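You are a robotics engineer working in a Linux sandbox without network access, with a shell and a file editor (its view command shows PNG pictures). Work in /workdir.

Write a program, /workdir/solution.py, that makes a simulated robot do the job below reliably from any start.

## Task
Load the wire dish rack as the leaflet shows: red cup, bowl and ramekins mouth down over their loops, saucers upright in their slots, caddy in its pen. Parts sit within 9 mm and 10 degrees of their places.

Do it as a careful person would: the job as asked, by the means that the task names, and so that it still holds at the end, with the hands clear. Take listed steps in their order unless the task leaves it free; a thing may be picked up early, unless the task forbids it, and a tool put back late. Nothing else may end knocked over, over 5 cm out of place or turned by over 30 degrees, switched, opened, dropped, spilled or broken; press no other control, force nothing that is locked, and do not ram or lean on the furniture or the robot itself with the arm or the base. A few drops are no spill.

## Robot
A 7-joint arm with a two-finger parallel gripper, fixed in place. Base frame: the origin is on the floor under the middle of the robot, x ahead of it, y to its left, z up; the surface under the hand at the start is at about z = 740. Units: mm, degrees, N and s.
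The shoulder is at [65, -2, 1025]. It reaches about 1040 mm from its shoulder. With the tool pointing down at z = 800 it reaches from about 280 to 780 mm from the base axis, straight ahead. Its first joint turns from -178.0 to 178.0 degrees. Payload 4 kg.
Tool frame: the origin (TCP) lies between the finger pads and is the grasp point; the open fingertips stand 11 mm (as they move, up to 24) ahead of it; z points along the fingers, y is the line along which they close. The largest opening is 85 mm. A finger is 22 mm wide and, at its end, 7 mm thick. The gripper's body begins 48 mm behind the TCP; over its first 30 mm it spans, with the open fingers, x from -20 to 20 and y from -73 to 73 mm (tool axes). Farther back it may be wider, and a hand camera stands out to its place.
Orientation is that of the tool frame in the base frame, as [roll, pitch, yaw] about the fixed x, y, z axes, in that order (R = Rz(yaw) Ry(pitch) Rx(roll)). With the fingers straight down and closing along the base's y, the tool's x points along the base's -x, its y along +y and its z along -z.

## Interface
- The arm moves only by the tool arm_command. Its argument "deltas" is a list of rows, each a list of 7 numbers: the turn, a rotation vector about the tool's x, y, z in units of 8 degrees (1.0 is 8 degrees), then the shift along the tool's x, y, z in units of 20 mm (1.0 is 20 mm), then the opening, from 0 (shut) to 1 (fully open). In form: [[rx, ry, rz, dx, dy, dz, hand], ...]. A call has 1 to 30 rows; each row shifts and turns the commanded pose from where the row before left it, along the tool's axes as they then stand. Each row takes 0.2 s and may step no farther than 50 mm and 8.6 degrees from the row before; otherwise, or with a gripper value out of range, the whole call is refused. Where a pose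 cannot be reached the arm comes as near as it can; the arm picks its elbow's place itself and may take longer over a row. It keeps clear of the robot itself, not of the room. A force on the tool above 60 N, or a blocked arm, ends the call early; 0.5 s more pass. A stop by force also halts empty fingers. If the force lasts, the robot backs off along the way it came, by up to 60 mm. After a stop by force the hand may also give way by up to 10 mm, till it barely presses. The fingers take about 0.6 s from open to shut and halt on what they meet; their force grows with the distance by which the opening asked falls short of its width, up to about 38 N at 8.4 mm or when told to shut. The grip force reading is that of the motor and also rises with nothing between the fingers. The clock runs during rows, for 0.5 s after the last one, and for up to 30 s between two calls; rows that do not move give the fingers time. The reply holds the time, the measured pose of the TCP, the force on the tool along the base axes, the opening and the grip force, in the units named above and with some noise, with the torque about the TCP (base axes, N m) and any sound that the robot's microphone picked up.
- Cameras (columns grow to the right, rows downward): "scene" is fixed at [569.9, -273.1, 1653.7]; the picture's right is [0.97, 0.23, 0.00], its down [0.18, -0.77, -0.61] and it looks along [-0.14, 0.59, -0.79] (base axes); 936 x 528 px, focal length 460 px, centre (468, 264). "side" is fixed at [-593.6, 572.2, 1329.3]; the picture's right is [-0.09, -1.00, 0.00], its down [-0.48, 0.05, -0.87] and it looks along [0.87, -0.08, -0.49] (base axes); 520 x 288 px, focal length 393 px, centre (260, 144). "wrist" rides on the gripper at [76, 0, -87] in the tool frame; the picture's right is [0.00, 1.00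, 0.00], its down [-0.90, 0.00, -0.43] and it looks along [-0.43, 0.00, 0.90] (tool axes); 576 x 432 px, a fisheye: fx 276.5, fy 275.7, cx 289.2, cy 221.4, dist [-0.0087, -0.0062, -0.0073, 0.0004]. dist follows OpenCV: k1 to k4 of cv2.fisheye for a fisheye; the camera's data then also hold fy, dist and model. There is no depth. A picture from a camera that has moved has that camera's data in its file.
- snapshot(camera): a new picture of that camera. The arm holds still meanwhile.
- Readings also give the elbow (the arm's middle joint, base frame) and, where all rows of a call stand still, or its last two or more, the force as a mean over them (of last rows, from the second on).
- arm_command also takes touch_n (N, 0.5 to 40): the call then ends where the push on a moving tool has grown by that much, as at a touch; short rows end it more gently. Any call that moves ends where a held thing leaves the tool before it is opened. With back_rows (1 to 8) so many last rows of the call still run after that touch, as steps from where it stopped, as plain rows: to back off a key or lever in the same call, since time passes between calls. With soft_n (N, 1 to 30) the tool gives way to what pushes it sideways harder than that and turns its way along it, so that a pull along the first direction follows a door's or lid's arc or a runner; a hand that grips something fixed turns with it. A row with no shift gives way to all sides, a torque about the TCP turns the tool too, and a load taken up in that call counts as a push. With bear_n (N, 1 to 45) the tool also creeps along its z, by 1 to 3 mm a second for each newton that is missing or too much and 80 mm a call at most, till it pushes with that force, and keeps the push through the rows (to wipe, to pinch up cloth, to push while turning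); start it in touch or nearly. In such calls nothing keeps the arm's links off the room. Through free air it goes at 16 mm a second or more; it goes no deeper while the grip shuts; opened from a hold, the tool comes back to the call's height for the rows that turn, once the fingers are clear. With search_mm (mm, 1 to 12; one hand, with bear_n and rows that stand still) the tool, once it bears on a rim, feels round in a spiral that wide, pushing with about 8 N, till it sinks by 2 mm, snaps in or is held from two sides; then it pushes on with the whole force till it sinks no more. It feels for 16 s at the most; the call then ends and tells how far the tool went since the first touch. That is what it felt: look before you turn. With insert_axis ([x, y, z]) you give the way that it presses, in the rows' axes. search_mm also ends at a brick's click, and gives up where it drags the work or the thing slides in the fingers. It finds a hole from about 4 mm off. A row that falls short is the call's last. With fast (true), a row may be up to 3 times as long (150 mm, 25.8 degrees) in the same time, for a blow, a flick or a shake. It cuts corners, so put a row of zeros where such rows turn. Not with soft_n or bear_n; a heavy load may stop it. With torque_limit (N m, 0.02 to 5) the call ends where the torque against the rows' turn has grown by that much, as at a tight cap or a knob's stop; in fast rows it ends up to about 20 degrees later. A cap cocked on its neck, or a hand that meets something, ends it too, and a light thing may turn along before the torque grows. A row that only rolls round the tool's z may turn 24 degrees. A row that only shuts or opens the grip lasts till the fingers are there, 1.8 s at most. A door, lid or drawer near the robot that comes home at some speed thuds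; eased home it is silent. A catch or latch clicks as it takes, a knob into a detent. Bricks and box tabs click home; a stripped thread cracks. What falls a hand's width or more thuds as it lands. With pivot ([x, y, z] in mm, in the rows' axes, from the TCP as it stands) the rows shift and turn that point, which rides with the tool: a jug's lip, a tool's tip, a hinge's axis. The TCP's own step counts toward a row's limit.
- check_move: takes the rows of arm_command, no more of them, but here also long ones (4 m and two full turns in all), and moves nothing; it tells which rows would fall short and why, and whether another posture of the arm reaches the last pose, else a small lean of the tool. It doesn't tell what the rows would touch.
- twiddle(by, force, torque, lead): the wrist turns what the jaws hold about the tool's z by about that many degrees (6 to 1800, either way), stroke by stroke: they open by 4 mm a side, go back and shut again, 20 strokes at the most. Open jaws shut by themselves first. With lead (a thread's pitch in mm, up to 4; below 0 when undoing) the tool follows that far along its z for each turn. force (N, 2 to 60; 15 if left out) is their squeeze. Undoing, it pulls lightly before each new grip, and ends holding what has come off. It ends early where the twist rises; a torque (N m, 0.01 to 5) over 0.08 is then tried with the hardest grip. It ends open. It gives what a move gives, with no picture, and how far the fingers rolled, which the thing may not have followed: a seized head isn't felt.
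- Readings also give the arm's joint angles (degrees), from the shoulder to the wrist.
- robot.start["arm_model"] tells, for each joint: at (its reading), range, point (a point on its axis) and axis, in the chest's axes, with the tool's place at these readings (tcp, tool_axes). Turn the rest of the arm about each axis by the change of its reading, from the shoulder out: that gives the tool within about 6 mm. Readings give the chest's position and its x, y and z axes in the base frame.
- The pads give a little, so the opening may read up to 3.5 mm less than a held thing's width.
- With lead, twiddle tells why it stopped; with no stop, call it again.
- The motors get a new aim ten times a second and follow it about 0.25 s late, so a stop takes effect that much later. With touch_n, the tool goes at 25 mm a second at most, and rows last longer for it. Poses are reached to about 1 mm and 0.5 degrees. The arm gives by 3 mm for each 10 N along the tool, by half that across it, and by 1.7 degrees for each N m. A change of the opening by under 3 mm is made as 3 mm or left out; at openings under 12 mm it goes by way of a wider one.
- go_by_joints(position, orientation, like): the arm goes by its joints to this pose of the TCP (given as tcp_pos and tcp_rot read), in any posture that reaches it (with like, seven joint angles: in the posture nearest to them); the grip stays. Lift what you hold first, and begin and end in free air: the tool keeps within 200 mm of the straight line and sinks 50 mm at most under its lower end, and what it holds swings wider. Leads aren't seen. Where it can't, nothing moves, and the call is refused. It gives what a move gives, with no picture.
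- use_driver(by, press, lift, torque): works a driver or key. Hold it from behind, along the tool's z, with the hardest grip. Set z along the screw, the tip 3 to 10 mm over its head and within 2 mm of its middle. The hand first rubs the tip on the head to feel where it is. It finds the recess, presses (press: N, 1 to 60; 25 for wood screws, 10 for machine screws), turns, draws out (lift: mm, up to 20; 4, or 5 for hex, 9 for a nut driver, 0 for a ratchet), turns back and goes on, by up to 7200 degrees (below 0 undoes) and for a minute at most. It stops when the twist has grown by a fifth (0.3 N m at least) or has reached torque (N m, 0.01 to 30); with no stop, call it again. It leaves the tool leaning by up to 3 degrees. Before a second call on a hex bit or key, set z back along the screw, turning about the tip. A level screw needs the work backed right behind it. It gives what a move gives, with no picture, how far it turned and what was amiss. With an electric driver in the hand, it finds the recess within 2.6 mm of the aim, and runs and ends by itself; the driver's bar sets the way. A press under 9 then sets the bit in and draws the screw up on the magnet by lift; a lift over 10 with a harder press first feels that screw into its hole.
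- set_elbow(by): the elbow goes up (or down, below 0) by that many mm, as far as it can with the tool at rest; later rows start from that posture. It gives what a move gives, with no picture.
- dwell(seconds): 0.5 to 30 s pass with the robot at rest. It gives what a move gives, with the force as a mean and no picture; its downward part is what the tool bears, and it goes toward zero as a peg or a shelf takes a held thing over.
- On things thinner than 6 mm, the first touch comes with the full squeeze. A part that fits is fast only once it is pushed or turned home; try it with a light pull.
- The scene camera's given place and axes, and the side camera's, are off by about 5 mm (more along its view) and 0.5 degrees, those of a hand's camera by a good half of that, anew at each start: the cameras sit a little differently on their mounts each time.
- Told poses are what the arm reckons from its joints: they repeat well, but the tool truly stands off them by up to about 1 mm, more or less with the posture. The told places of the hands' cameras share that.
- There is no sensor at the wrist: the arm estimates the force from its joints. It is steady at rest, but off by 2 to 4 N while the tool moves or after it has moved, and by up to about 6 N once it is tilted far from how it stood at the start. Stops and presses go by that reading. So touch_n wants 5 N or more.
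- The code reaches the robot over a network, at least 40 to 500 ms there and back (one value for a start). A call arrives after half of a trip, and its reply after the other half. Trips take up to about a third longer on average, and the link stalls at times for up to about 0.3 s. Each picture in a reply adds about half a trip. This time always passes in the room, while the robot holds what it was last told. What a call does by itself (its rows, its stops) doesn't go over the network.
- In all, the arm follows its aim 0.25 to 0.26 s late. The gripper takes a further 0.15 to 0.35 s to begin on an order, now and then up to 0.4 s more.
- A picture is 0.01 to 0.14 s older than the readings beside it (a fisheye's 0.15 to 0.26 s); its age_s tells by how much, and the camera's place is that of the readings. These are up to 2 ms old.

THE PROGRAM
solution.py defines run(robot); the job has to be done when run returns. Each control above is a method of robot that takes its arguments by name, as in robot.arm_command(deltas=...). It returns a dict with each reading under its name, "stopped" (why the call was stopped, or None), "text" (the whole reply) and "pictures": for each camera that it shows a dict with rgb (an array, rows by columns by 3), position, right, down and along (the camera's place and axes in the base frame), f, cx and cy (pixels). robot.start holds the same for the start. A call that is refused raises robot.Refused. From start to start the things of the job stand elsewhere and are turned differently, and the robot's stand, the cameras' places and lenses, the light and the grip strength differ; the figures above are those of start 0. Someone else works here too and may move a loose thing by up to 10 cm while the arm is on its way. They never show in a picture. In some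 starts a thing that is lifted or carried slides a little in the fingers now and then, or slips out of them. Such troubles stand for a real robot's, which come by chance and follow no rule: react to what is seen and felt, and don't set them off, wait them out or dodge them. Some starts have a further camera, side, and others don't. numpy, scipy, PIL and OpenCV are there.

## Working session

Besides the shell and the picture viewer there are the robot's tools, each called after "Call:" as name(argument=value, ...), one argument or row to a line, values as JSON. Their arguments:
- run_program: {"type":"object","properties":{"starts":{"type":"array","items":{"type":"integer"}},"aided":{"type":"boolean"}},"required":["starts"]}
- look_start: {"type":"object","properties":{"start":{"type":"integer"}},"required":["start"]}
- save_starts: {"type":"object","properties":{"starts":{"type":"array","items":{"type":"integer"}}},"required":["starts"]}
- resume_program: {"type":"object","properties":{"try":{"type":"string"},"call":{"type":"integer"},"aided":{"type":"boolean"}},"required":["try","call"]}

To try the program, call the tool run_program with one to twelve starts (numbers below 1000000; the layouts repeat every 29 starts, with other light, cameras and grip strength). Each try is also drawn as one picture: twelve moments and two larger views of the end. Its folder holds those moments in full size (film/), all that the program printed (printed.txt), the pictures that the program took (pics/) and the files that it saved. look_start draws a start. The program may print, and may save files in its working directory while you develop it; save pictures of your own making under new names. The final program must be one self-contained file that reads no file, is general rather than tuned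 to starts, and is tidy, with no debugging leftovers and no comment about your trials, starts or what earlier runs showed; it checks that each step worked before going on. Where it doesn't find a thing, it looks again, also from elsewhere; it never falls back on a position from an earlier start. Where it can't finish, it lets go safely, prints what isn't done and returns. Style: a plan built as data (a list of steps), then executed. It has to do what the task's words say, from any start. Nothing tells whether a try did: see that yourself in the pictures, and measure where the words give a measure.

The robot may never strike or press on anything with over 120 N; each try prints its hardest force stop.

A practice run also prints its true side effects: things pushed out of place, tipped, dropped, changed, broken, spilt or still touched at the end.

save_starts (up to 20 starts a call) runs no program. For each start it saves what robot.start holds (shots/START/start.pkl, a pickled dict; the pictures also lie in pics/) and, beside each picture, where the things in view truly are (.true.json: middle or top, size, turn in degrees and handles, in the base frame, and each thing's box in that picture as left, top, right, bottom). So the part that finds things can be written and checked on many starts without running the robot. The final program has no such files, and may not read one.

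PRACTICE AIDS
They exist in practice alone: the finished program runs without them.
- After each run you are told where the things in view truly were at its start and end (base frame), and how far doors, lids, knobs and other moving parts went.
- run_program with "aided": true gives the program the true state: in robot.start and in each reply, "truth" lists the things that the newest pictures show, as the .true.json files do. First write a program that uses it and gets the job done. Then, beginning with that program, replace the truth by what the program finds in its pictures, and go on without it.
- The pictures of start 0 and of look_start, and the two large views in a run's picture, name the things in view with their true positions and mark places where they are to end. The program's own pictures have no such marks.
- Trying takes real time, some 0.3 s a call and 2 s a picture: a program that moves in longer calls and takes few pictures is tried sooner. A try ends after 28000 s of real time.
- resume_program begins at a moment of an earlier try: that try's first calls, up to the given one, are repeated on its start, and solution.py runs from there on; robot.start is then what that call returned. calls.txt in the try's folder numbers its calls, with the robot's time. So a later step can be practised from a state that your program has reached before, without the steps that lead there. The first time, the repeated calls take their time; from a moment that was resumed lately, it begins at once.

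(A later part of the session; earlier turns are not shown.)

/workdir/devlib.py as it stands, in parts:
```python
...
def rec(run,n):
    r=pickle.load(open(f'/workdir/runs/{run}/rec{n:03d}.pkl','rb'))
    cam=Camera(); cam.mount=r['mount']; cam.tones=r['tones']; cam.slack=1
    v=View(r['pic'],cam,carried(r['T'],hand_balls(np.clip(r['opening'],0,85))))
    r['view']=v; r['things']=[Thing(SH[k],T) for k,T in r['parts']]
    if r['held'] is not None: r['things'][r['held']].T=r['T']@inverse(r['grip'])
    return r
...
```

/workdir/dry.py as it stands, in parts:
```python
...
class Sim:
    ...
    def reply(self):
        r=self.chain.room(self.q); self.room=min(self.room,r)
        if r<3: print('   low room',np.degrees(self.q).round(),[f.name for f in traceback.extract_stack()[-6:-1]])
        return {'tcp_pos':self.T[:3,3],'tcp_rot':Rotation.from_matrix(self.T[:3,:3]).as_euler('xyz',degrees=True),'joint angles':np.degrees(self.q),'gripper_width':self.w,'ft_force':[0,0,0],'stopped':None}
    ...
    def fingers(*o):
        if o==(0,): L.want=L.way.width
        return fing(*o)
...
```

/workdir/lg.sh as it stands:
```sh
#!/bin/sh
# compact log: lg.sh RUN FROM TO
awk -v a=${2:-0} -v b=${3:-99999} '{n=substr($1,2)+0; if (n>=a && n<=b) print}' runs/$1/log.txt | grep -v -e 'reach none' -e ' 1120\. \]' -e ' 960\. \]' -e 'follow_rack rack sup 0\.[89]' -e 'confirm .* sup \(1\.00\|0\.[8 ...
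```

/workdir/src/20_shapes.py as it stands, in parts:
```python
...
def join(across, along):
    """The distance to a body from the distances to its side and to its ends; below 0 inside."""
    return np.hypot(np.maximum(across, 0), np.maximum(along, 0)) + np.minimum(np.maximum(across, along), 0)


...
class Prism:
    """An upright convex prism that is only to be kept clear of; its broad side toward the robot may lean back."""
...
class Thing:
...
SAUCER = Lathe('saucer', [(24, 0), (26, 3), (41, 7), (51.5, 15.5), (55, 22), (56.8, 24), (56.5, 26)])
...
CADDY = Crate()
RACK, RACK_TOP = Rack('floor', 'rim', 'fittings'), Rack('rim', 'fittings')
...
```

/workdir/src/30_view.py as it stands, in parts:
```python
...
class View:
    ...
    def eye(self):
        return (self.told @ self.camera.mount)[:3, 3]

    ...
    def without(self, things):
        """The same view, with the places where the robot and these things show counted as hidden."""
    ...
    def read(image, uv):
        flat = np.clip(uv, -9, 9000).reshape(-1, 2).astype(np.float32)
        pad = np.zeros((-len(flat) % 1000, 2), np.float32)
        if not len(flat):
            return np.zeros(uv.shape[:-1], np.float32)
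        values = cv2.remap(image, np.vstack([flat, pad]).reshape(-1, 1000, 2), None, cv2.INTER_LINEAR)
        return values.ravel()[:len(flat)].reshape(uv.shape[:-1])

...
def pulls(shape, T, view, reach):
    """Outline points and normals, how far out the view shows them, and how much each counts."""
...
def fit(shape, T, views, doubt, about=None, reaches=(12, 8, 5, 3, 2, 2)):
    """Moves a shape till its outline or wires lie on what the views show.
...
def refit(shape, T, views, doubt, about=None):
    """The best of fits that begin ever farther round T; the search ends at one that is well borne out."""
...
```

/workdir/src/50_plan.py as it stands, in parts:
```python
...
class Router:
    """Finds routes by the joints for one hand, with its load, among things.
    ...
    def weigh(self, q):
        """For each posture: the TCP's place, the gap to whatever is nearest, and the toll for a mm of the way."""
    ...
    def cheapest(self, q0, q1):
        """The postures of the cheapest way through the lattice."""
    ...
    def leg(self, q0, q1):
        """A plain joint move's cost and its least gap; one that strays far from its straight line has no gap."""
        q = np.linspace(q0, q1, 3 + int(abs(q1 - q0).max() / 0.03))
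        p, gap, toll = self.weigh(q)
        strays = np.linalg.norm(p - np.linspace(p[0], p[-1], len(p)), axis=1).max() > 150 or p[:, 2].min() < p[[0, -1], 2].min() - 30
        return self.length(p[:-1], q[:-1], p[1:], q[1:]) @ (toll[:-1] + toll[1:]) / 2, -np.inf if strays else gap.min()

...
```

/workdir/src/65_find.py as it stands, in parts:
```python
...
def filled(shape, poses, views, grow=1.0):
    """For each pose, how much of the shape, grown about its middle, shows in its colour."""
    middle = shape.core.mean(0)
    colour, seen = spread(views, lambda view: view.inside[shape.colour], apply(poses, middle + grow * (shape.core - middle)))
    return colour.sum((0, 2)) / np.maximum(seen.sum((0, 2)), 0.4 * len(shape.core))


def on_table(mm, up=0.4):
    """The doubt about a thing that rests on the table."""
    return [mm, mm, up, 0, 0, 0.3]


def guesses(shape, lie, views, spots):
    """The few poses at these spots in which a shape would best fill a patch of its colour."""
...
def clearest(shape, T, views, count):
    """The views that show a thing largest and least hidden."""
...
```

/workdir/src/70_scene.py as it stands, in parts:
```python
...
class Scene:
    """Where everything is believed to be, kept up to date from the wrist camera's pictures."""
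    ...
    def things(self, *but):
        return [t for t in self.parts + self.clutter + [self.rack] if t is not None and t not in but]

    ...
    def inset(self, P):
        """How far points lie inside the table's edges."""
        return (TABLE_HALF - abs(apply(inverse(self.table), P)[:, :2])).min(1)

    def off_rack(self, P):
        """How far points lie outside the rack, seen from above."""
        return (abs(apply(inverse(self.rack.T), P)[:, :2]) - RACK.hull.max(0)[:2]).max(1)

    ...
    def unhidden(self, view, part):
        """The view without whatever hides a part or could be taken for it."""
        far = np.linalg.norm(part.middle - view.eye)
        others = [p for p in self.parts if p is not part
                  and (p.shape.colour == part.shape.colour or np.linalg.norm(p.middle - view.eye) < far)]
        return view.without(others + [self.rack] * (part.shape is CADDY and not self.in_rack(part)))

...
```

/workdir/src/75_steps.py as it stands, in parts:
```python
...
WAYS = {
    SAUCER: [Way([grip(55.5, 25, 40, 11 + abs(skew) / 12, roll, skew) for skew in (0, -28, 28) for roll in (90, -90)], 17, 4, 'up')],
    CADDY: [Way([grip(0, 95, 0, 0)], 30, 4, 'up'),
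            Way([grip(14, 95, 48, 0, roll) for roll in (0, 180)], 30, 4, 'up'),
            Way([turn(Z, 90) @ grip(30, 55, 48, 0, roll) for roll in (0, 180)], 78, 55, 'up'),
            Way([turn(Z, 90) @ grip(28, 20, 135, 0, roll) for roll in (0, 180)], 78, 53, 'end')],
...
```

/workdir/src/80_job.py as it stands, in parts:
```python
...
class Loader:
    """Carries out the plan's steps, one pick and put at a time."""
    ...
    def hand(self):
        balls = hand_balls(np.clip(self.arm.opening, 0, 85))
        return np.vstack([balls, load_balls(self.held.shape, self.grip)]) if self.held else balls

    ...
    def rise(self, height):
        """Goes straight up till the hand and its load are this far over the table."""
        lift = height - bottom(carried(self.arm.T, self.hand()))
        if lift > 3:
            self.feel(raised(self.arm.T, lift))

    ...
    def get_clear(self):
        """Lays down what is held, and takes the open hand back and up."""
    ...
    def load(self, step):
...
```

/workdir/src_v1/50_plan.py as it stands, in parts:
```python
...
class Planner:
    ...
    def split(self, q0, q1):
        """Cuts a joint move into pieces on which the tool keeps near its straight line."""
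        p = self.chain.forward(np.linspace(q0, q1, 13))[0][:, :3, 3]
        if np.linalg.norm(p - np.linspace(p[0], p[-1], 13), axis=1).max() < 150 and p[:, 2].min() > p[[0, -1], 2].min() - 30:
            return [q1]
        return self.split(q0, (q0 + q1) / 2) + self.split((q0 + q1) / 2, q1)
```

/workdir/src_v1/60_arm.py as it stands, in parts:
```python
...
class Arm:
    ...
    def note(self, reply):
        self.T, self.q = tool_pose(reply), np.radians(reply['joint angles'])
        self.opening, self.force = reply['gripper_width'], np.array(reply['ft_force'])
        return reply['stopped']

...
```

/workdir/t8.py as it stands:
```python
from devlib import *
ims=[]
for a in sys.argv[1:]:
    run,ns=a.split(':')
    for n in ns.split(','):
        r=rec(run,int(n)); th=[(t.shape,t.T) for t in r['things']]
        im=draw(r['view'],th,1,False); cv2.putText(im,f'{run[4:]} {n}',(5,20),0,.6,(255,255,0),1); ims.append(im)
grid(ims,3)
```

View /workdir/v/a.png

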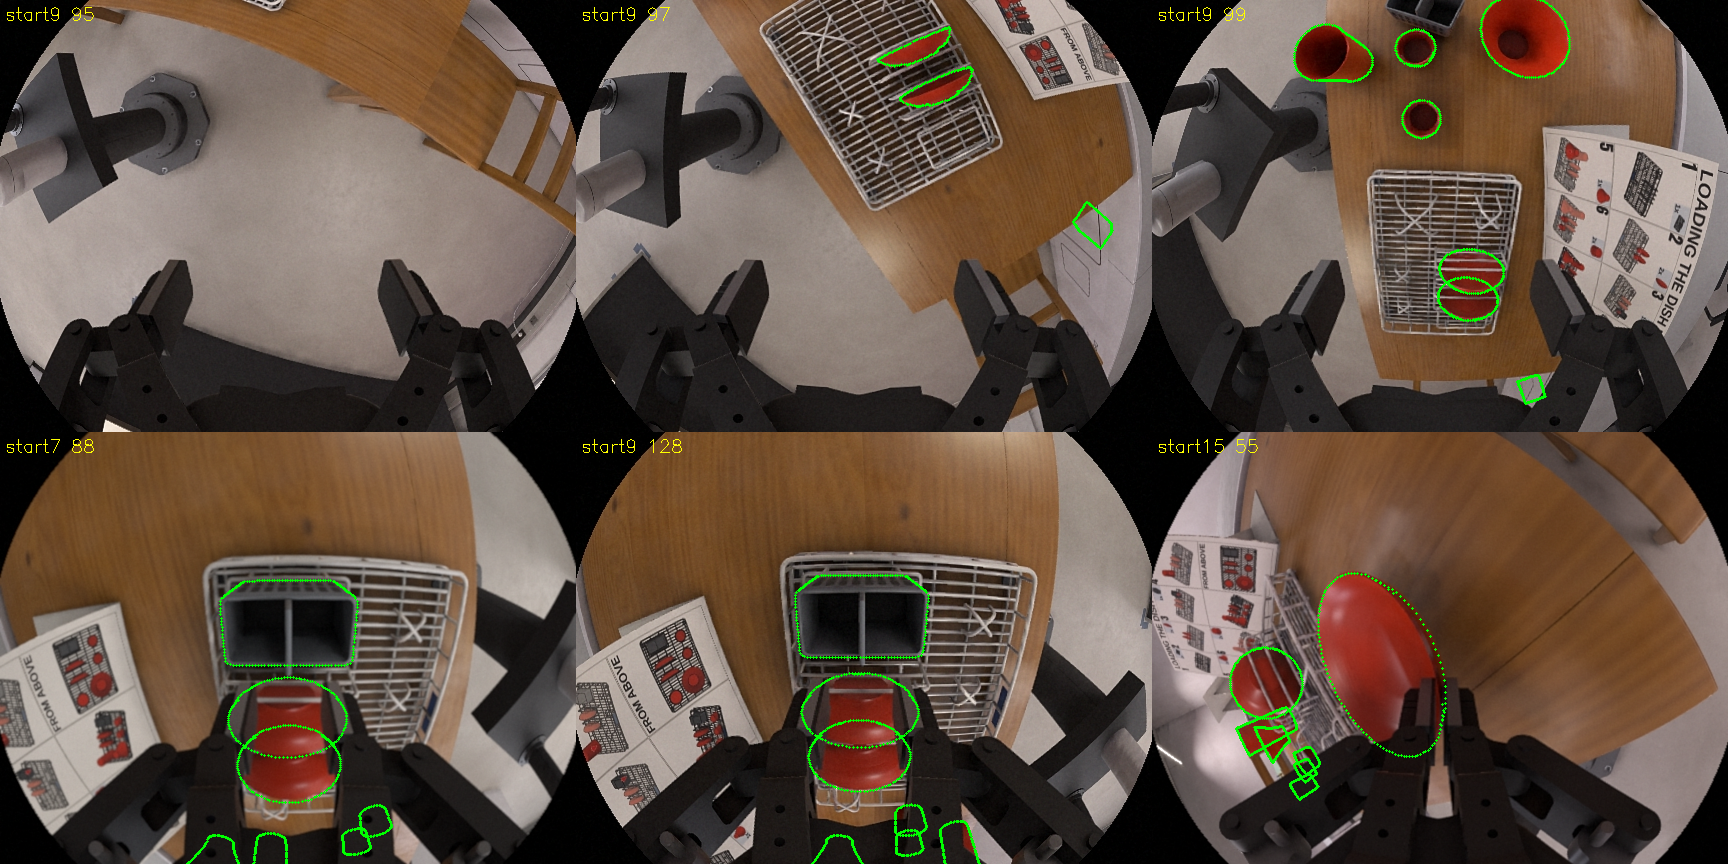

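```bash
cd /workdir; cat >> devlib.py <<'E'
def scene_of(r):
    s=Scene(r['table']); s.rack=Thing(RACK,r['rack']); s.parts=r['things']
    s.clutter=[Thing(Prism(h[:,:2],h[:,2].min(),h[:,2].max(),0.35*(h[:,2].max()>1000)),np.eye(4)) for h in r['clutter']]
    return s
def recs(run): return sorted(int(f[-7:-4]) for f in glob.glob(f'/workdir/runs/{run}/rec*.pkl'))
def split_support(shape,T,views):
    out=[]
    for a in [shape]+shape.marks:
        c=sum(pulls(a,T,v,2)[4] for v in views); out.append(f'{c[0]:.0f}/{c[1]:.0f}')
    return out
E
cat > t15.py <<'E'
from devlib import *
R=[rec('009_start9',n) for n in (80,82,84,86,88,90,92)]
s=scene_of(R[-1]); views=[r['view'] for r in R]
spots=s.spots(-10,8); spots=spots[s.off_rack(spots)>10]
masked=[v.without([p for p in s.parts if p.shape is not CADDY]+[s.rack]) for v in views]
for lie in CADDY.lies:
    for T in guesses(CADDY,lie,masked,spots):
        vs=clearest(CADDY,T,masked,3); f=fit(CADDY,T,vs,on_table(12))
        print(lie,Thing(CADDY,f.T).middle,'sup %.2f vis %.2f'%(f.support,f.visible),len(vs),split_support(CADDY,f.T,vs),'filled %.2f'%filled(CADDY,f.T[None],masked)[0], 'inset',s.inset(f.T[None,:3,3]))
print()
for run in sorted(glob.glob('runs/009*')):
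    run=run[5:]
    for l in open(f'runs/{run}/log.txt'):
        if 'confirm caddy' in l:
            n=int(l[1:].split()[0]); r=rec(run,n); s=scene_of(r); c=[p for p in s.parts if p.shape is CADDY][0]
            v=s.unhidden(r['view'],c); f=refit(CADDY,c.T,[v],[5,5,2,.06,.06,.06])
            print(run,n,'%.2f'%f.support,split_support(CADDY,f.T,[v])); break
E
python t15.py; grep -n '^ *\(5[6-9]\|6[0-2]\)\b' runs/009_start15/calls.txt | cut -c1-200 | head
```

```text
up [1102.23  112.44  789.  ] sup 0.45 vis 0.40 1 ['34/70', '16/44', '0/0', '0/0'] filled 0.83 inset [-7.75]
up [1102.23  112.44  789.  ] sup 0.45 vis 0.40 1 ['34/70', '16/44', '0/0', '0/0'] filled 0.83 inset [-7.75]
up [241.75 549.22 789.1 ] sup 0.84 vis 0.77 3 ['381/428', '200/280', '0/0', '179/191'] filled 0.95 inset [175.75]
up [241.75 549.22 789.1 ] sup 0.84 vis 0.77 3 ['381/428', '200/280', '179/191', '0/0'] filled 0.95 inset [175.75]
up [243.39 526.75 788.81] sup 0.26 vis 0.69 3 ['109/388', '89/231', '66/190', '7/213'] filled 0.79 inset [161.02]
side [228.94 528.32 767.28] sup 0.24 vis 0.75 2 ['68/282', '11/84', '116/463', '0/0'] filled 0.80 inset [197.85]
side [250.61 535.94 767.13] sup 0.26 vis 0.75 3 ['80/371', '17/66', '211/763', '0/0'] filled 0.81 inset [129.62]
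side [255.64 524.16 767.25] sup 0.22 vis 0.84 2 ['68/282', '0/0', '123/551', '0/0'] filled 0.81 inset [179.54]
side [248.78 561.2  767.16] sup 0.21 vis 0.89 3 ['81/383', '0/0', '207/949', '0/0'] filled 0.80 inset [155.67]
side [249.38 534.18 767.22] sup 0.20 vis 0.70 2 ['36/258', '13/82', '104/437', '0/0'] filled 0.71 inset [208.66]
end [1101.18  109.7   789.09] sup 0.81 vis 0.30 1 ['45/54', '0/0', '0/0', '0/0'] filled 0.56 inset [31.09]
end [1096.12  112.38  789.07] sup 0.87 vis 0.36 1 ['61/70', '28/34', '0/0', '0/0'] filled 0.85 inset [-47.33]
end [242.4  549.61 789.02] sup 0.79 vis 0.85 2 ['238/300', '0/0', '0/0', '0/0'] filled 0.92 inset [131.49]
end [232.9  546.27 789.09] sup 0.48 vis 0.86 2 ['168/298', '50/154', '0/0', '0/0'] filled 0.91 inset [212.94]
end [1098.35  113.65  789.1 ] sup 0.59 vis 0.14 1 ['42/60', '0/0', '0/15', '0/0'] filled 0.38 inset [-29.02]
down [1092.72  114.26  785.22] sup 0.86 vis 0.58 1 ['87/102', '0/0', '0/0', '0/0'] filled 1.00 inset [-17.9]
down [1102.08  110.3   785.25] sup 0.82 vis 0.38 1 ['55/67', '0/0', '0/0', '0/0'] filled 0.84 inset [9.86]
down [250.66 553.15 785.07] sup 0.49 vis 0.85 2 ['169/307', '0/0', '0/0', '109/268'] filled 0.91 inset [165.88]
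down [232.45 545.32 785.27] sup 0.47 vis 0.81 3 ['223/429', '0/0', '102/259', '0/0'] filled 0.91 inset [185.29]
down [231.53 545.29 785.19] sup 0.57 vis 0.88 2 ['177/313', '0/0', '0/0', '0/0'] filled 0.83 inset [146.73]

009_start0 89 0.55 ['52/178', '106/106', '0/0', '0/0']
009_start1 90 0.55 ['31/178', '106/106', '0/0', '66/72']
009_start12 85 0.56 ['62/178', '96/106', '0/0', '0/0']
009_start15 124 0.65 ['45/178', '102/106', '0/0', '135/143']
009_start18 86 0.67 ['74/178', '90/106', '0/0', '49/55']
009_start21 93 0.65 ['80/178', '105/106', '0/0', '0/0']
009_start23 105 0.62 ['86/178', '106/106', '0/0', '119/217']
009_start24 89 0.62 ['100/178', '78/106', '0/0', '0/0']
009_start27 95 0.66 ['73/178', '106/106', '0/0', '155/204']
009_start5 94 0.74 ['81/178', '106/106', '0/0', '198/227']
009_start7 88 0.40 ['18/178', '95/106', '0/0', '0/0']
009_start9 128 0.56 ['58/178', '100/106', '0/0', '0/0']
56:56 100.6 s go_by_joints
57:57 102.0 s arm_command
58:58 103.8 s arm_command
59:59 104.6 s arm_command
60:60 107.6 s arm_command
61:61 109.4 s arm_command
62:62 115.0 s arm_command
```

```bash
cd /workdir; cat > slips.py <<'E'
import sys,glob,re
for run in sorted(sum([glob.glob(f'runs/{a}*') for a in sys.argv[1:]],[])):
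    L=open(run+'/log.txt').read().splitlines(); out=[]; last=None; act=''
    for l in L:
        m=re.match(r'\[(\d+) (\d+)s\]\s+(.*)',l)
        if not m: continue
        n,t,s=int(m[1]),int(m[2]),m[3]
        if s.startswith('fingers (0,)'): last=(n,t); act='lift'
        if s.startswith(('lay','seat','lower')): act=s.split()[0]
        if s.startswith('pick'): name=s.split()[1]
        if 'left the tool' in s: out.append(f'DROP {name} {act} @{n} +{n-last[0]}c {t-last[1]}s')
        k=re.match(r'measure_grip \w+ sup (\S+) vis (\S+) d (\S+) (\S+)',s)
        if k and (float(k[3])>7 or float(k[4])>7 or float(k[1])<.7): out.append(f'slide {name} {act} @{n} {k[3]}mm {k[4]}deg s{k[1]}')
        if s.startswith('!!') and 'slipped' not in s: out.append(f'@{n} '+s[3:].replace('Trouble','')[:60])
        if s.startswith('STOP') and 'changed by as much' not in s and 'left the tool' not in s: out.append(f'@{n} '+s[:90])
    print(run[5:],'; '.join(out)[:700])
E
python slips.py 009 008_start3; cat dry.py | head -60
```

```text
008_start3 slide saucer lower @66 2.6mm 1.4deg s0.65; DROP cup lay @106 +4c 6s; DROP cup lift @133 +1c 1s; DROP bowl lift @233 +1c 2s; DROP ramekin seat @327 +3c 4s; DROP ramekin lay @397 +5c 10s
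009_start0 slide saucer lower @63 1.5mm 2.2deg s0.68; slide bowl lift @173 26.8mm 6.2deg s0.98; DROP bowl lay @174 +3c 3s; slide bowl lift @219 28.7mm 0.8deg s0.99; DROP bowl seat @220 +3c 3s; slide ramekin lift @355 19.4mm 2.1deg s1.00
009_start1 
009_start12 
009_start15 DROP saucer seat @56 +3c 4s; @61 survey ('there is no clear way to a lookout'); slide saucer lower @97 1.9mm 1.6deg s0.67; slide bowl lay @185 16.8mm 4.0deg s0.98; slide ramekin lift @289 29.1mm 1.0deg s1.00; slide ramekin lift @303 22.7mm 30.9deg s1.00; @303 lay ('there is no clear way to put the ramekin down'); @305 lay ('there is no clear way to put the ramekin down'); @306 lay ('there is no clear way to put the ramekin down'); @307 lay ('there is no clear way to put the ramekin down'); @345 approach ('the ramekin is not where it was'); @367 approach ('the ramekin is not where it was'); @386 approach ('the ramekin is not where it was'); @418 approach ('there is no clear way to the ramekin
009_start18 
009_start21 slide saucer seat @61 7.9mm 5.5deg s1.00; DROP cup lift @133 +1c 3s
009_start23 slide saucer lower @37 0.3mm 0.3deg s0.63; @68 pick ('the caddy moved from between the fingers')
009_start24 slide cup lower @106 15.6mm 12.1deg s0.68
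009_start27 slide bowl seat @196 8.2mm 0.2deg s1.00; slide ramekin lift @244 28.7mm 2.8deg s1.00; DROP ramekin seat @245 +3c 3s; DROP ramekin lay @275 +3c 8s; slide ramekin lift @320 18.6mm 2.6deg s1.00
009_start5 DROP bowl lay @178 +5c 9s; DROP ramekin seat @257 +3c 4s; slide ramekin lower @374 3.6mm 7.3deg s0.63; slide ramekin lower @379 1.7mm 2.1deg s0.63
009_start7 @88 seat ('the caddy is not where it was'); slide ramekin lower @269 2.8mm 8.1deg s0.89; slide ramekin lower @271 2.9mm 8.2deg s0.98
009_start9 @74 pick ('the caddy moved from between the fingers'); @92 approach ('there is no clear way to the caddy'); DROP bowl seat @222 +3c 3s
from devlib import *
import time, traceback
class Sim:
    Refused=RuntimeError
    def __init__(self,start):
        self.start=start; self.chain=Chain(start); self.q=np.radians(start['joint angles']); self.T=tool_pose(start); self.w=85; self.L=None; self.travel=0; self.room=99; self.calls=0; self.gap=99; self.edge=999; self.high=0
    def reply(self):
        r=self.chain.room(self.q); self.room=min(self.room,r)
        if r<3: print('   low room',np.degrees(self.q).round(),[f.name for f in traceback.extract_stack()[-6:-1]])
        return {'tcp_pos':self.T[:3,3],'tcp_rot':Rotation.from_matrix(self.T[:3,:3]).as_euler('xyz',degrees=True),'joint angles':np.degrees(self.q),'gripper_width':self.w,'ft_force':[0,0,0],'stopped':None}
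    def go_by_joints(self,position,orientation,like):
        L=self.L; self.calls+=1; qs=np.linspace(self.q,np.radians(like),25); T=self.chain.forward(qs)[0]; b=carried(T,L.hand())
        self.gap=min(self.gap,gaps(b,L.scene.things(L.held)+L.planner.body).min())
        if L.held:
            P=(T@inverse(L.grip)@shift(0,0,L.held.shape.height/2))[:,:3,3]; self.edge=min(self.edge,L.scene.inset(P).min()); lb=carried(T,load_balls(L.held.shape,L.grip))
            self.high=max(self.high,(lb[...,2].min(1)-740).max())
        self.travel+=np.degrees(abs(np.radians(like)-self.q).max()); self.q=np.radians(like); self.T=self.chain.forward(self.q[None])[0][0]; return self.reply()
    def arm_command(self,deltas,**k):
        for r in deltas:
            self.T=self.T@pose(Rotation.from_rotvec(np.radians(np.array(r[:3])*8)).as_matrix(),np.array(r[3:6])*20)
            self.q=self.chain.solve(self.q[None],self.T,3)[0][0]
            if r[6]>0: self.w=r[6]*85
            elif self.L.want: self.w=self.L.want
        self.T=self.chain.forward(self.q[None])[0][0]
        return self.reply()
def world(n):
    start=pickle.load(open(f'shots/{n}/start.pkl','rb')); sim=Sim(start); L=Loader(sim); sim.L=L
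    tr={}
    for cam in ('scene','side','wrist'):
        for t in json.load(open(f'shots/{n}/pics/000_{cam}.true.json'))['things']: tr[(t['name'],tuple(t['centre']))]=t
    th=[Thing(KINDS[t['name']],shift(*t['centre'][:2],740)@turn(Z,t['yaw'])) for t in tr.values() if t['name'] in KINDS]
    L.scene.rack=[t for t in th if t.shape is RACK][0]; L.scene.parts=[t for t in th if t.shape is not RACK]
    lf=[t for t in tr.values() if 'leaflet' in t['name']]
    tab=L.scene.table; back=tab[:3,1]*np.sign(tab[:3,1]@tab[:3,3])
    T=shift(*lf[0]['centre'][:2],0)@turn(Z,lf[0]['yaw']) if lf else shift(*(L.scene.rack.T[:2,3]+back[:2]*(290 if abs(L.scene.rack.T[:3,0]@back)<.5 else 345)),0)@turn(Z,heading(back)+90)
    L.scene.clutter=[Thing(Prism(apply(T,corners((-210,-97,0),(210,97,0)))[:,:2],740,1015,.35),np.eye(4))]
    if os.path.exists(f'runs/006_start{n}/log.pkl'):
        if not os.path.exists(f'v/clutter{n}.pkl'):
            arm,V,truth=survey_data(n); table=find_table(V['start']+V['over']); W=V['over'][:5]
            calibrate(truth,W+V['rack'],(14,10,7,5,3)); table=refine_table(table,W)
            pickle.dump((table,[c.shape.hull for c in find_clutter(W,V['over'][5:],table,truth)]),open(f'v/clutter{n}.pkl','wb'))
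        L.scene.table,cl=pickle.load(open(f'v/clutter{n}.pkl','rb'))
        L.scene.clutter=[Thing(Prism(h[:,:2],740,h[:,2].max(),.35*(h[:,2].max()>1000)),np.eye(4)) for h in cl]
    return sim,L
if __name__=='__main__':
  for n in map(int,sys.argv[1:]):
    sim,L=world(n); out=[]; t0=time.time(); slow=[0]
    def look(target=None,rack=False):
        if L.held: L.held.T=L.arm.T@inverse(L.grip)
        return 0
    L.look=look; L.want=None
    fing=L.arm.fingers
    def fingers(*o):
        if o==(0,): L.want=L.way.width
        return fing(*o)
    L.arm.fingers=fingers
    reach=L.reach
    def rc(*a):
        t=time.time(); c=reach(*a); slow[0]=max(slow[0],time.time()-t)
        if c: out.append(f'{c.cost:.0f}'+(f'^{sim.high/10:.0f}' if sim.high else '')); sim.high=0
```

```bash
cd /workdir; ./lg.sh 009_start0 168 176; ./lg.sh 009_start0 214 221;  ./lg.sh 009_start0 352 366; ./lg.sh 009_start27 241 246; ./lg.sh 009_start27 317 330; ./lg.sh 009_start24 100 112; python t8.py 009_start0:173,219,355 009_start27:244,320 009_start24:106
```

```text
[168] follow bowl sup 0.95 vis 1.00 d 0.5 0.3 err [ 0. -1.5 -0. ] tilt 68/67 
[170] follow bowl sup 0.91 vis 1.00 d 0.6 0.0 err [ 0.1 -0.9 0. ] tilt 68/67 
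[171] fingers (0,) -> 66.7
[173] MG bowl sup 0.98 vis 0.94 d 26.8 6.2 err [-2.6 -8. 4.5] tilt 72/68 w 66.7
[173] lay 
[174] STOP go_by_joints the held thing left the tool F [0.6, 1.9, 0.6] w 0.0
[174] !! reach Trouble('the bowl slipped out of the fingers')
[174] recover 
[214] follow bowl sup 1.00 vis 1.00 d 1.1 0.0 
[214] pick bowl bowl
[216] follow bowl sup 0.99 vis 1.00 d 0.7 0.0 
[217] fingers (0,) -> 63.7
[219] MG bowl sup 0.99 vis 1.00 d 28.7 0.8 err [-0.3 9.3 1.3] tilt 179/180 w 61.2
[219] seat bowl
[220] STOP go_by_joints the held thing left the tool F [-1.1, -0.3, -1.2] w 0.0
[220] !! reach Trouble('the bowl slipped out of the fingers')
[220] recover 
[352] follow ramekin sup 1.00 vis 1.00 d 0.9 0.0 err [ 0.2 -0. -0.4] tilt 180/180 
[353] fingers (0,) -> 55.2
[355] MG ramekin sup 1.00 vis 0.79 d 19.4 2.1 err [ 0.5 -1. 0.4] tilt 178/179 w 51.5
[355] seat second ramekin
[359] reach cost 0.4 site [383.1 164.3 794.3] q [ 26. 21. 0. 120. -2. 38. 39.] dq 2
[360] MG ramekin sup 1.00 vis 0.78 d 1.1 0.7 err [ 0.1 0.4 -0.3] tilt 179/178 w 51.5
[360] follow_rack rack sup 1.00 vis 0.22 d 1.2 0.1 err [-0.6 -1. 0.2] tilt 0/0 
[363] MG ramekin sup 0.97 vis 0.79 d 0.8 0.9 err [0.7 0.1 0.7] tilt 179/179 w 51.5
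[364] fingers (57.5, 72) -> 72.5
[366] inspect
[241] follow ramekin sup 1.00 vis 1.00 d 1.2 0.0 
[242] fingers (0,) -> 54.8
[244] MG ramekin sup 1.00 vis 0.81 d 28.7 2.8 err [ 1.4 -0.2 1.6] tilt 177/180 w 45.1
[244] seat first ramekin
[245] STOP go_by_joints the held thing left the tool F [-0.5, 0.7, 0.0] w 0.0
[245] !! reach Trouble('the ramekin slipped out of the fingers')
[245] recover 
[246] fingers (72,) -> 72.4
[317] follow ramekin sup 1.00 vis 1.00 d 0.6 0.0 
[318] fingers (0,) -> 53.9
[320] MG ramekin sup 1.00 vis 0.76 d 18.6 2.6 err [-1. 0.1 0.8] tilt 178/179 w 51.7
[320] seat first ramekin
[323] reach cost 0.2 site [515.7 201.8 795. ] q [24. 34. -0. 95. 1. 48. 19.] dq 0
[324] MG ramekin sup 0.99 vis 0.77 d 1.2 0.5 err [-0.1 1.5 1.6] tilt 179/178 w 51.7
[327] MG ramekin sup 0.95 vis 0.76 d 0.5 1.8 err [-0.3 0.7 1. ] tilt 178/178 w 51.7
[328] fingers (57.7, 72) -> 72.4
[330] load second ramekin
[330] pick ramekin second ramekin
[102] reach cost 1.9 site [480.7 91.8 771.2] q [-32. 44. 0. 110. -46. 54. -31.] dq 0
[103] MG cup sup 0.98 vis 0.62 d 0.5 0.8 err [0.2 1.1 3.9] tilt 88/84 w 70.8
[106] MG cup sup 0.68 vis 0.51 d 15.6 12.1 err [-4.4 -5.1 13.9] tilt 99/88 w 70.8
[108] MG cup sup 0.93 vis 0.35 d 1.6 0.6 err [-3.3 -3.8 13.1] tilt 99/88 w 70.8
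[111] MG cup sup 0.94 vis 0.63 d 6.1 5.5 err [2.1 0.3 1.2] tilt 89/88 w 70.3
```

View /workdir/v/a.png

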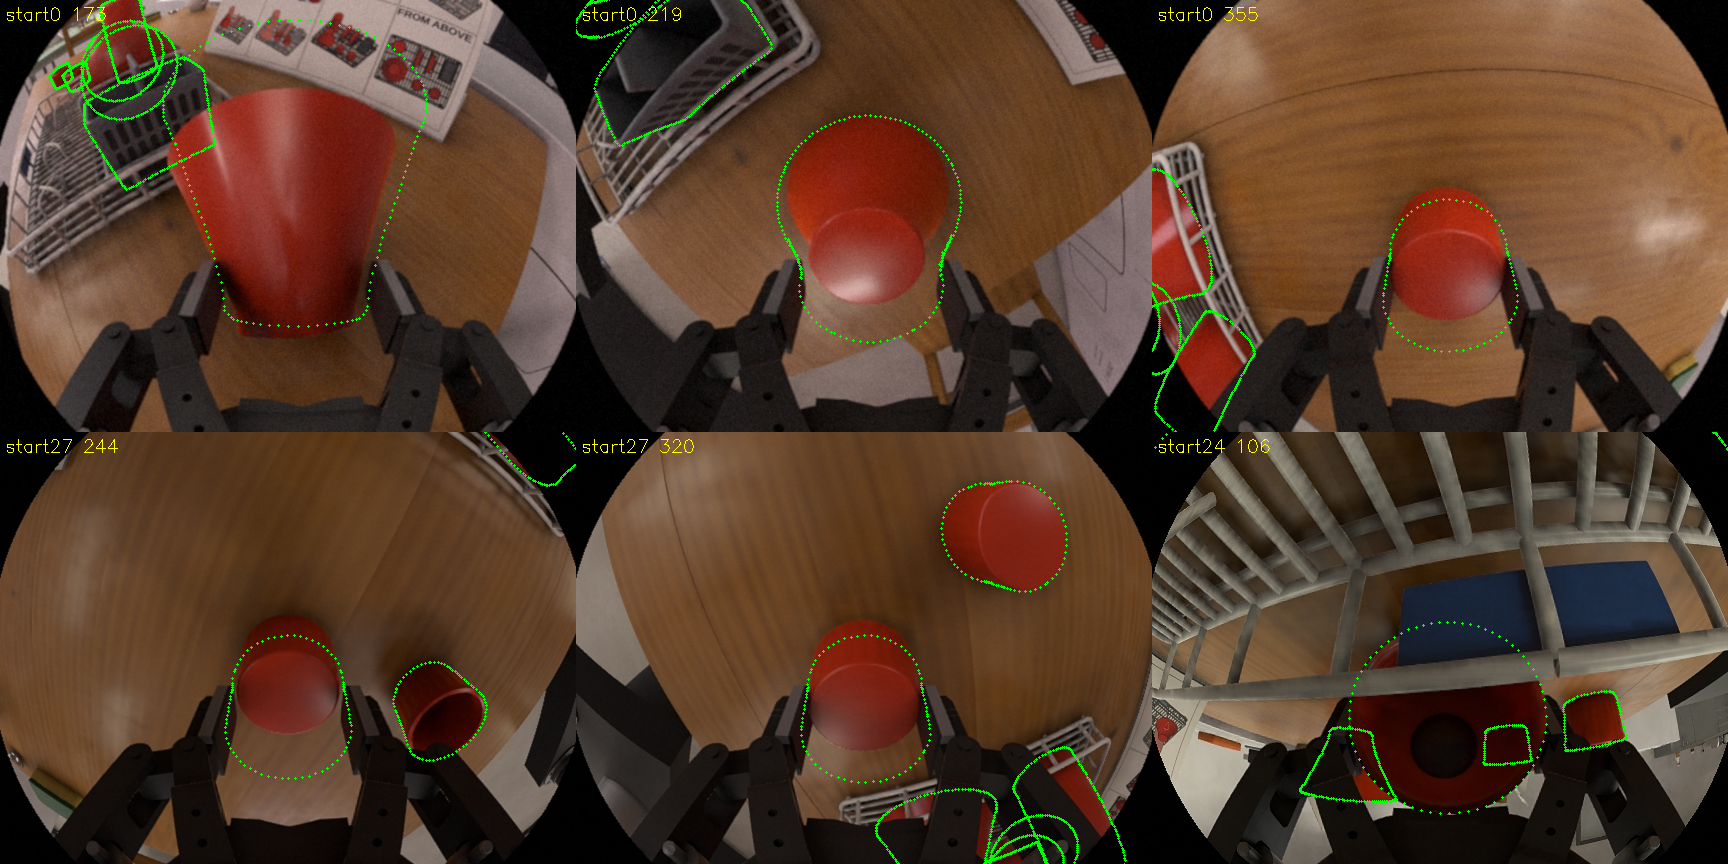

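```bash
cd /workdir; cat > t16.py <<'E'
from dry import *
r=rec('009_start15',55); start=pickle.load(open('runs/009_start15/start.pkl','rb'))
sim=Sim(start); L=Loader(sim); sim.L=L; L.want=None; L.scene=scene_of(r)
sim.q=r['q']; sim.T=r['T']; sim.w=17; L.arm.note(sim.reply()); L.arm.asked=.2; L.way=WAYS[SAUCER][0]
L.get_clear(); L.rise(330); L.arm.fingers(85); print(np.degrees(L.arm.q), L.arm.T[:3,3])
R=Router(L.planner,L.hand(),L.scene.things(),L.risk); print(R.weigh(L.arm.q[None]))
r2=rec('009_start15',65)
way=R.cheapest(L.arm.q,r2['q']); print(np.degrees(way).round()); print(np.array([R.leg(a,b) for a,b in zip(way,way[1:])]).T)
E
python t16.py; sed -n 56,66p runs/009_start15/calls.txt; cat ed.py
```

```text
[-33.35  48.01  -2.1   36.58 -36.35 110.48  17.22] [ 608.47 -139.5  1098.78]
(array([[ 608.47, -139.5 , 1098.78]]), array([13.04]), array([8.54]))
[[-33.  48.  -2.  37. -36. 110.  17.]
 [-33.  48.  -2.  35. -37. 111.  17.]
 [-32.  46.  -2.  42. -32. 106.  28.]
 [-30.  44.  -2.  44. -28. 104.  37.]
 [-28.  42.  -1.  46. -24. 102.  45.]
 [-25.  40.  -1.  49. -20. 100.  53.]
 [-23.  38.  -1.  52. -16.  97.  61.]
 [-21.  36.  -1.  50. -12.  99.  68.]
 [-18.  34.  -1.  54.  -8.  96.  76.]
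 [-16.  32.  -1.  53.  -4.  97.  84.]
 [-13.  30.  -1.  51.   0.  99.  91.]
 [-13.  30.  -1.  53.   0.  97.  91.]]
[[ 67.44 342.05  70.45  46.08  28.35  23.65  38.34  23.13  40.06  41.76  14.72]
 [ 11.41  11.41  22.13  25.33  29.42  34.33  35.    35.    35.    35.    35.  ]]
56 100.6 s go_by_joints
57 102.0 s arm_command
58 103.8 s arm_command
59 104.6 s arm_command
60 107.6 s arm_command
61 109.4 s arm_command
62 115.0 s arm_command
63 119.7 s go_by_joints
64 121.2 s go_by_joints
65 121.4 s snapshot
66 123.9 s go_by_joints
def sub(f,a,b):
    f='/workdir/src/'+f; s=open(f).read(); assert s.count(a)==1,(f,s.count(a),a); open(f,'w').write(s.replace(a,b))
def cut(f,a,b,new):
    f='/workdir/src/'+f; s=open(f).read(); i=s.index(a); j=s.index(b,i+1) if b else len(s); open(f,'w').write(s[:i]+new+s[j:])
```

```bash
cd /workdir; cat > odd.py <<'E'
import sys,glob,pickle,numpy as np
OK={'cup':(0,88,180),'bowl':(0,67,180),'ramekin':(0,85,180),'saucer':(0,),'caddy':(0,)}
SE={'saucer':[(50,52,86),(-15,52,86)],'caddy':[(133,52,0)],'cup':[(-125,73,180)],'bowl':[(-103,-48,180)],'ramekin':[(25,-75,180),(115,-75,180)]}
for run in sorted(sum([glob.glob(f'runs/{a}*') for a in sys.argv[1:]],[])):
    seen={}
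    for f in sorted(glob.glob(run+'/rec*.pkl')):
        r=pickle.load(open(f,'rb'))
        if r['rack'] is None: continue
        for t in r['truth']:
            k=t['name'].split()[-1]
            if k not in OK or np.linalg.norm(r['T'][:3,3]-t['centre'])<130: continue
            p=(np.linalg.inv(r['rack'])@[*t['centre'],1])[:3]; tilt=t.get('tilt',0)
            inr=abs(p[0])<185 and abs(p[1])<130
            if inr and any(np.hypot(p[0]-x,p[1]-y)<9 and abs(tilt-a)<10 for x,y,a in SE[k]): continue
            if not inr and any(abs(tilt-a)<5 for a in OK[k]) and 0<p[2]<80: continue
            seen.setdefault((k,tuple((p/15).round()),tilt//8),[k,p.round().tolist(),tilt,r['n'],0])[-1]=r['n']
    for v in seen.values():
        if v[-1]>v[-2]: print(run[5:],*v)
E
python odd.py 008 009
```

```text
008_start12 caddy [-233.0, 58.0, 27.0] 88 113 309
008_start12 caddy [-256.0, 56.0, 26.0] 88 319 405
008_start12 caddy [-269.0, 56.0, 26.0] 88 343 381
008_start12 caddy [-242.0, 69.0, 27.0] 88 426 529
008_start12 caddy [-235.0, 96.0, 26.0] 88 554 779
008_start12 caddy [-236.0, 99.0, 26.0] 88 789 930
008_start12 ramekin [-349.0, -55.0, -720.0] 0 858 930
008_start5 cup [-86.0, 75.0, 84.0] 180 348 355
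008_start5 saucer [27.0, 48.0, 67.0] 86 348 355
008_start5 saucer [91.0, 44.0, 67.0] 86 348 355
008_start5 caddy [173.0, 43.0, 60.0] 0 348 355
008_start5 bowl [-13.0, -87.0, 80.0] 151 352 355
008_start5 bowl [-64.0, -62.0, 71.0] 163 422 454
009_start15 ramekin [-383.0, -98.0, 30.0] 56 316 322
009_start15 ramekin [-384.0, -93.0, 30.0] 56 324 494
009_start15 ramekin [-382.0, -93.0, 30.0] 56 431 435
```

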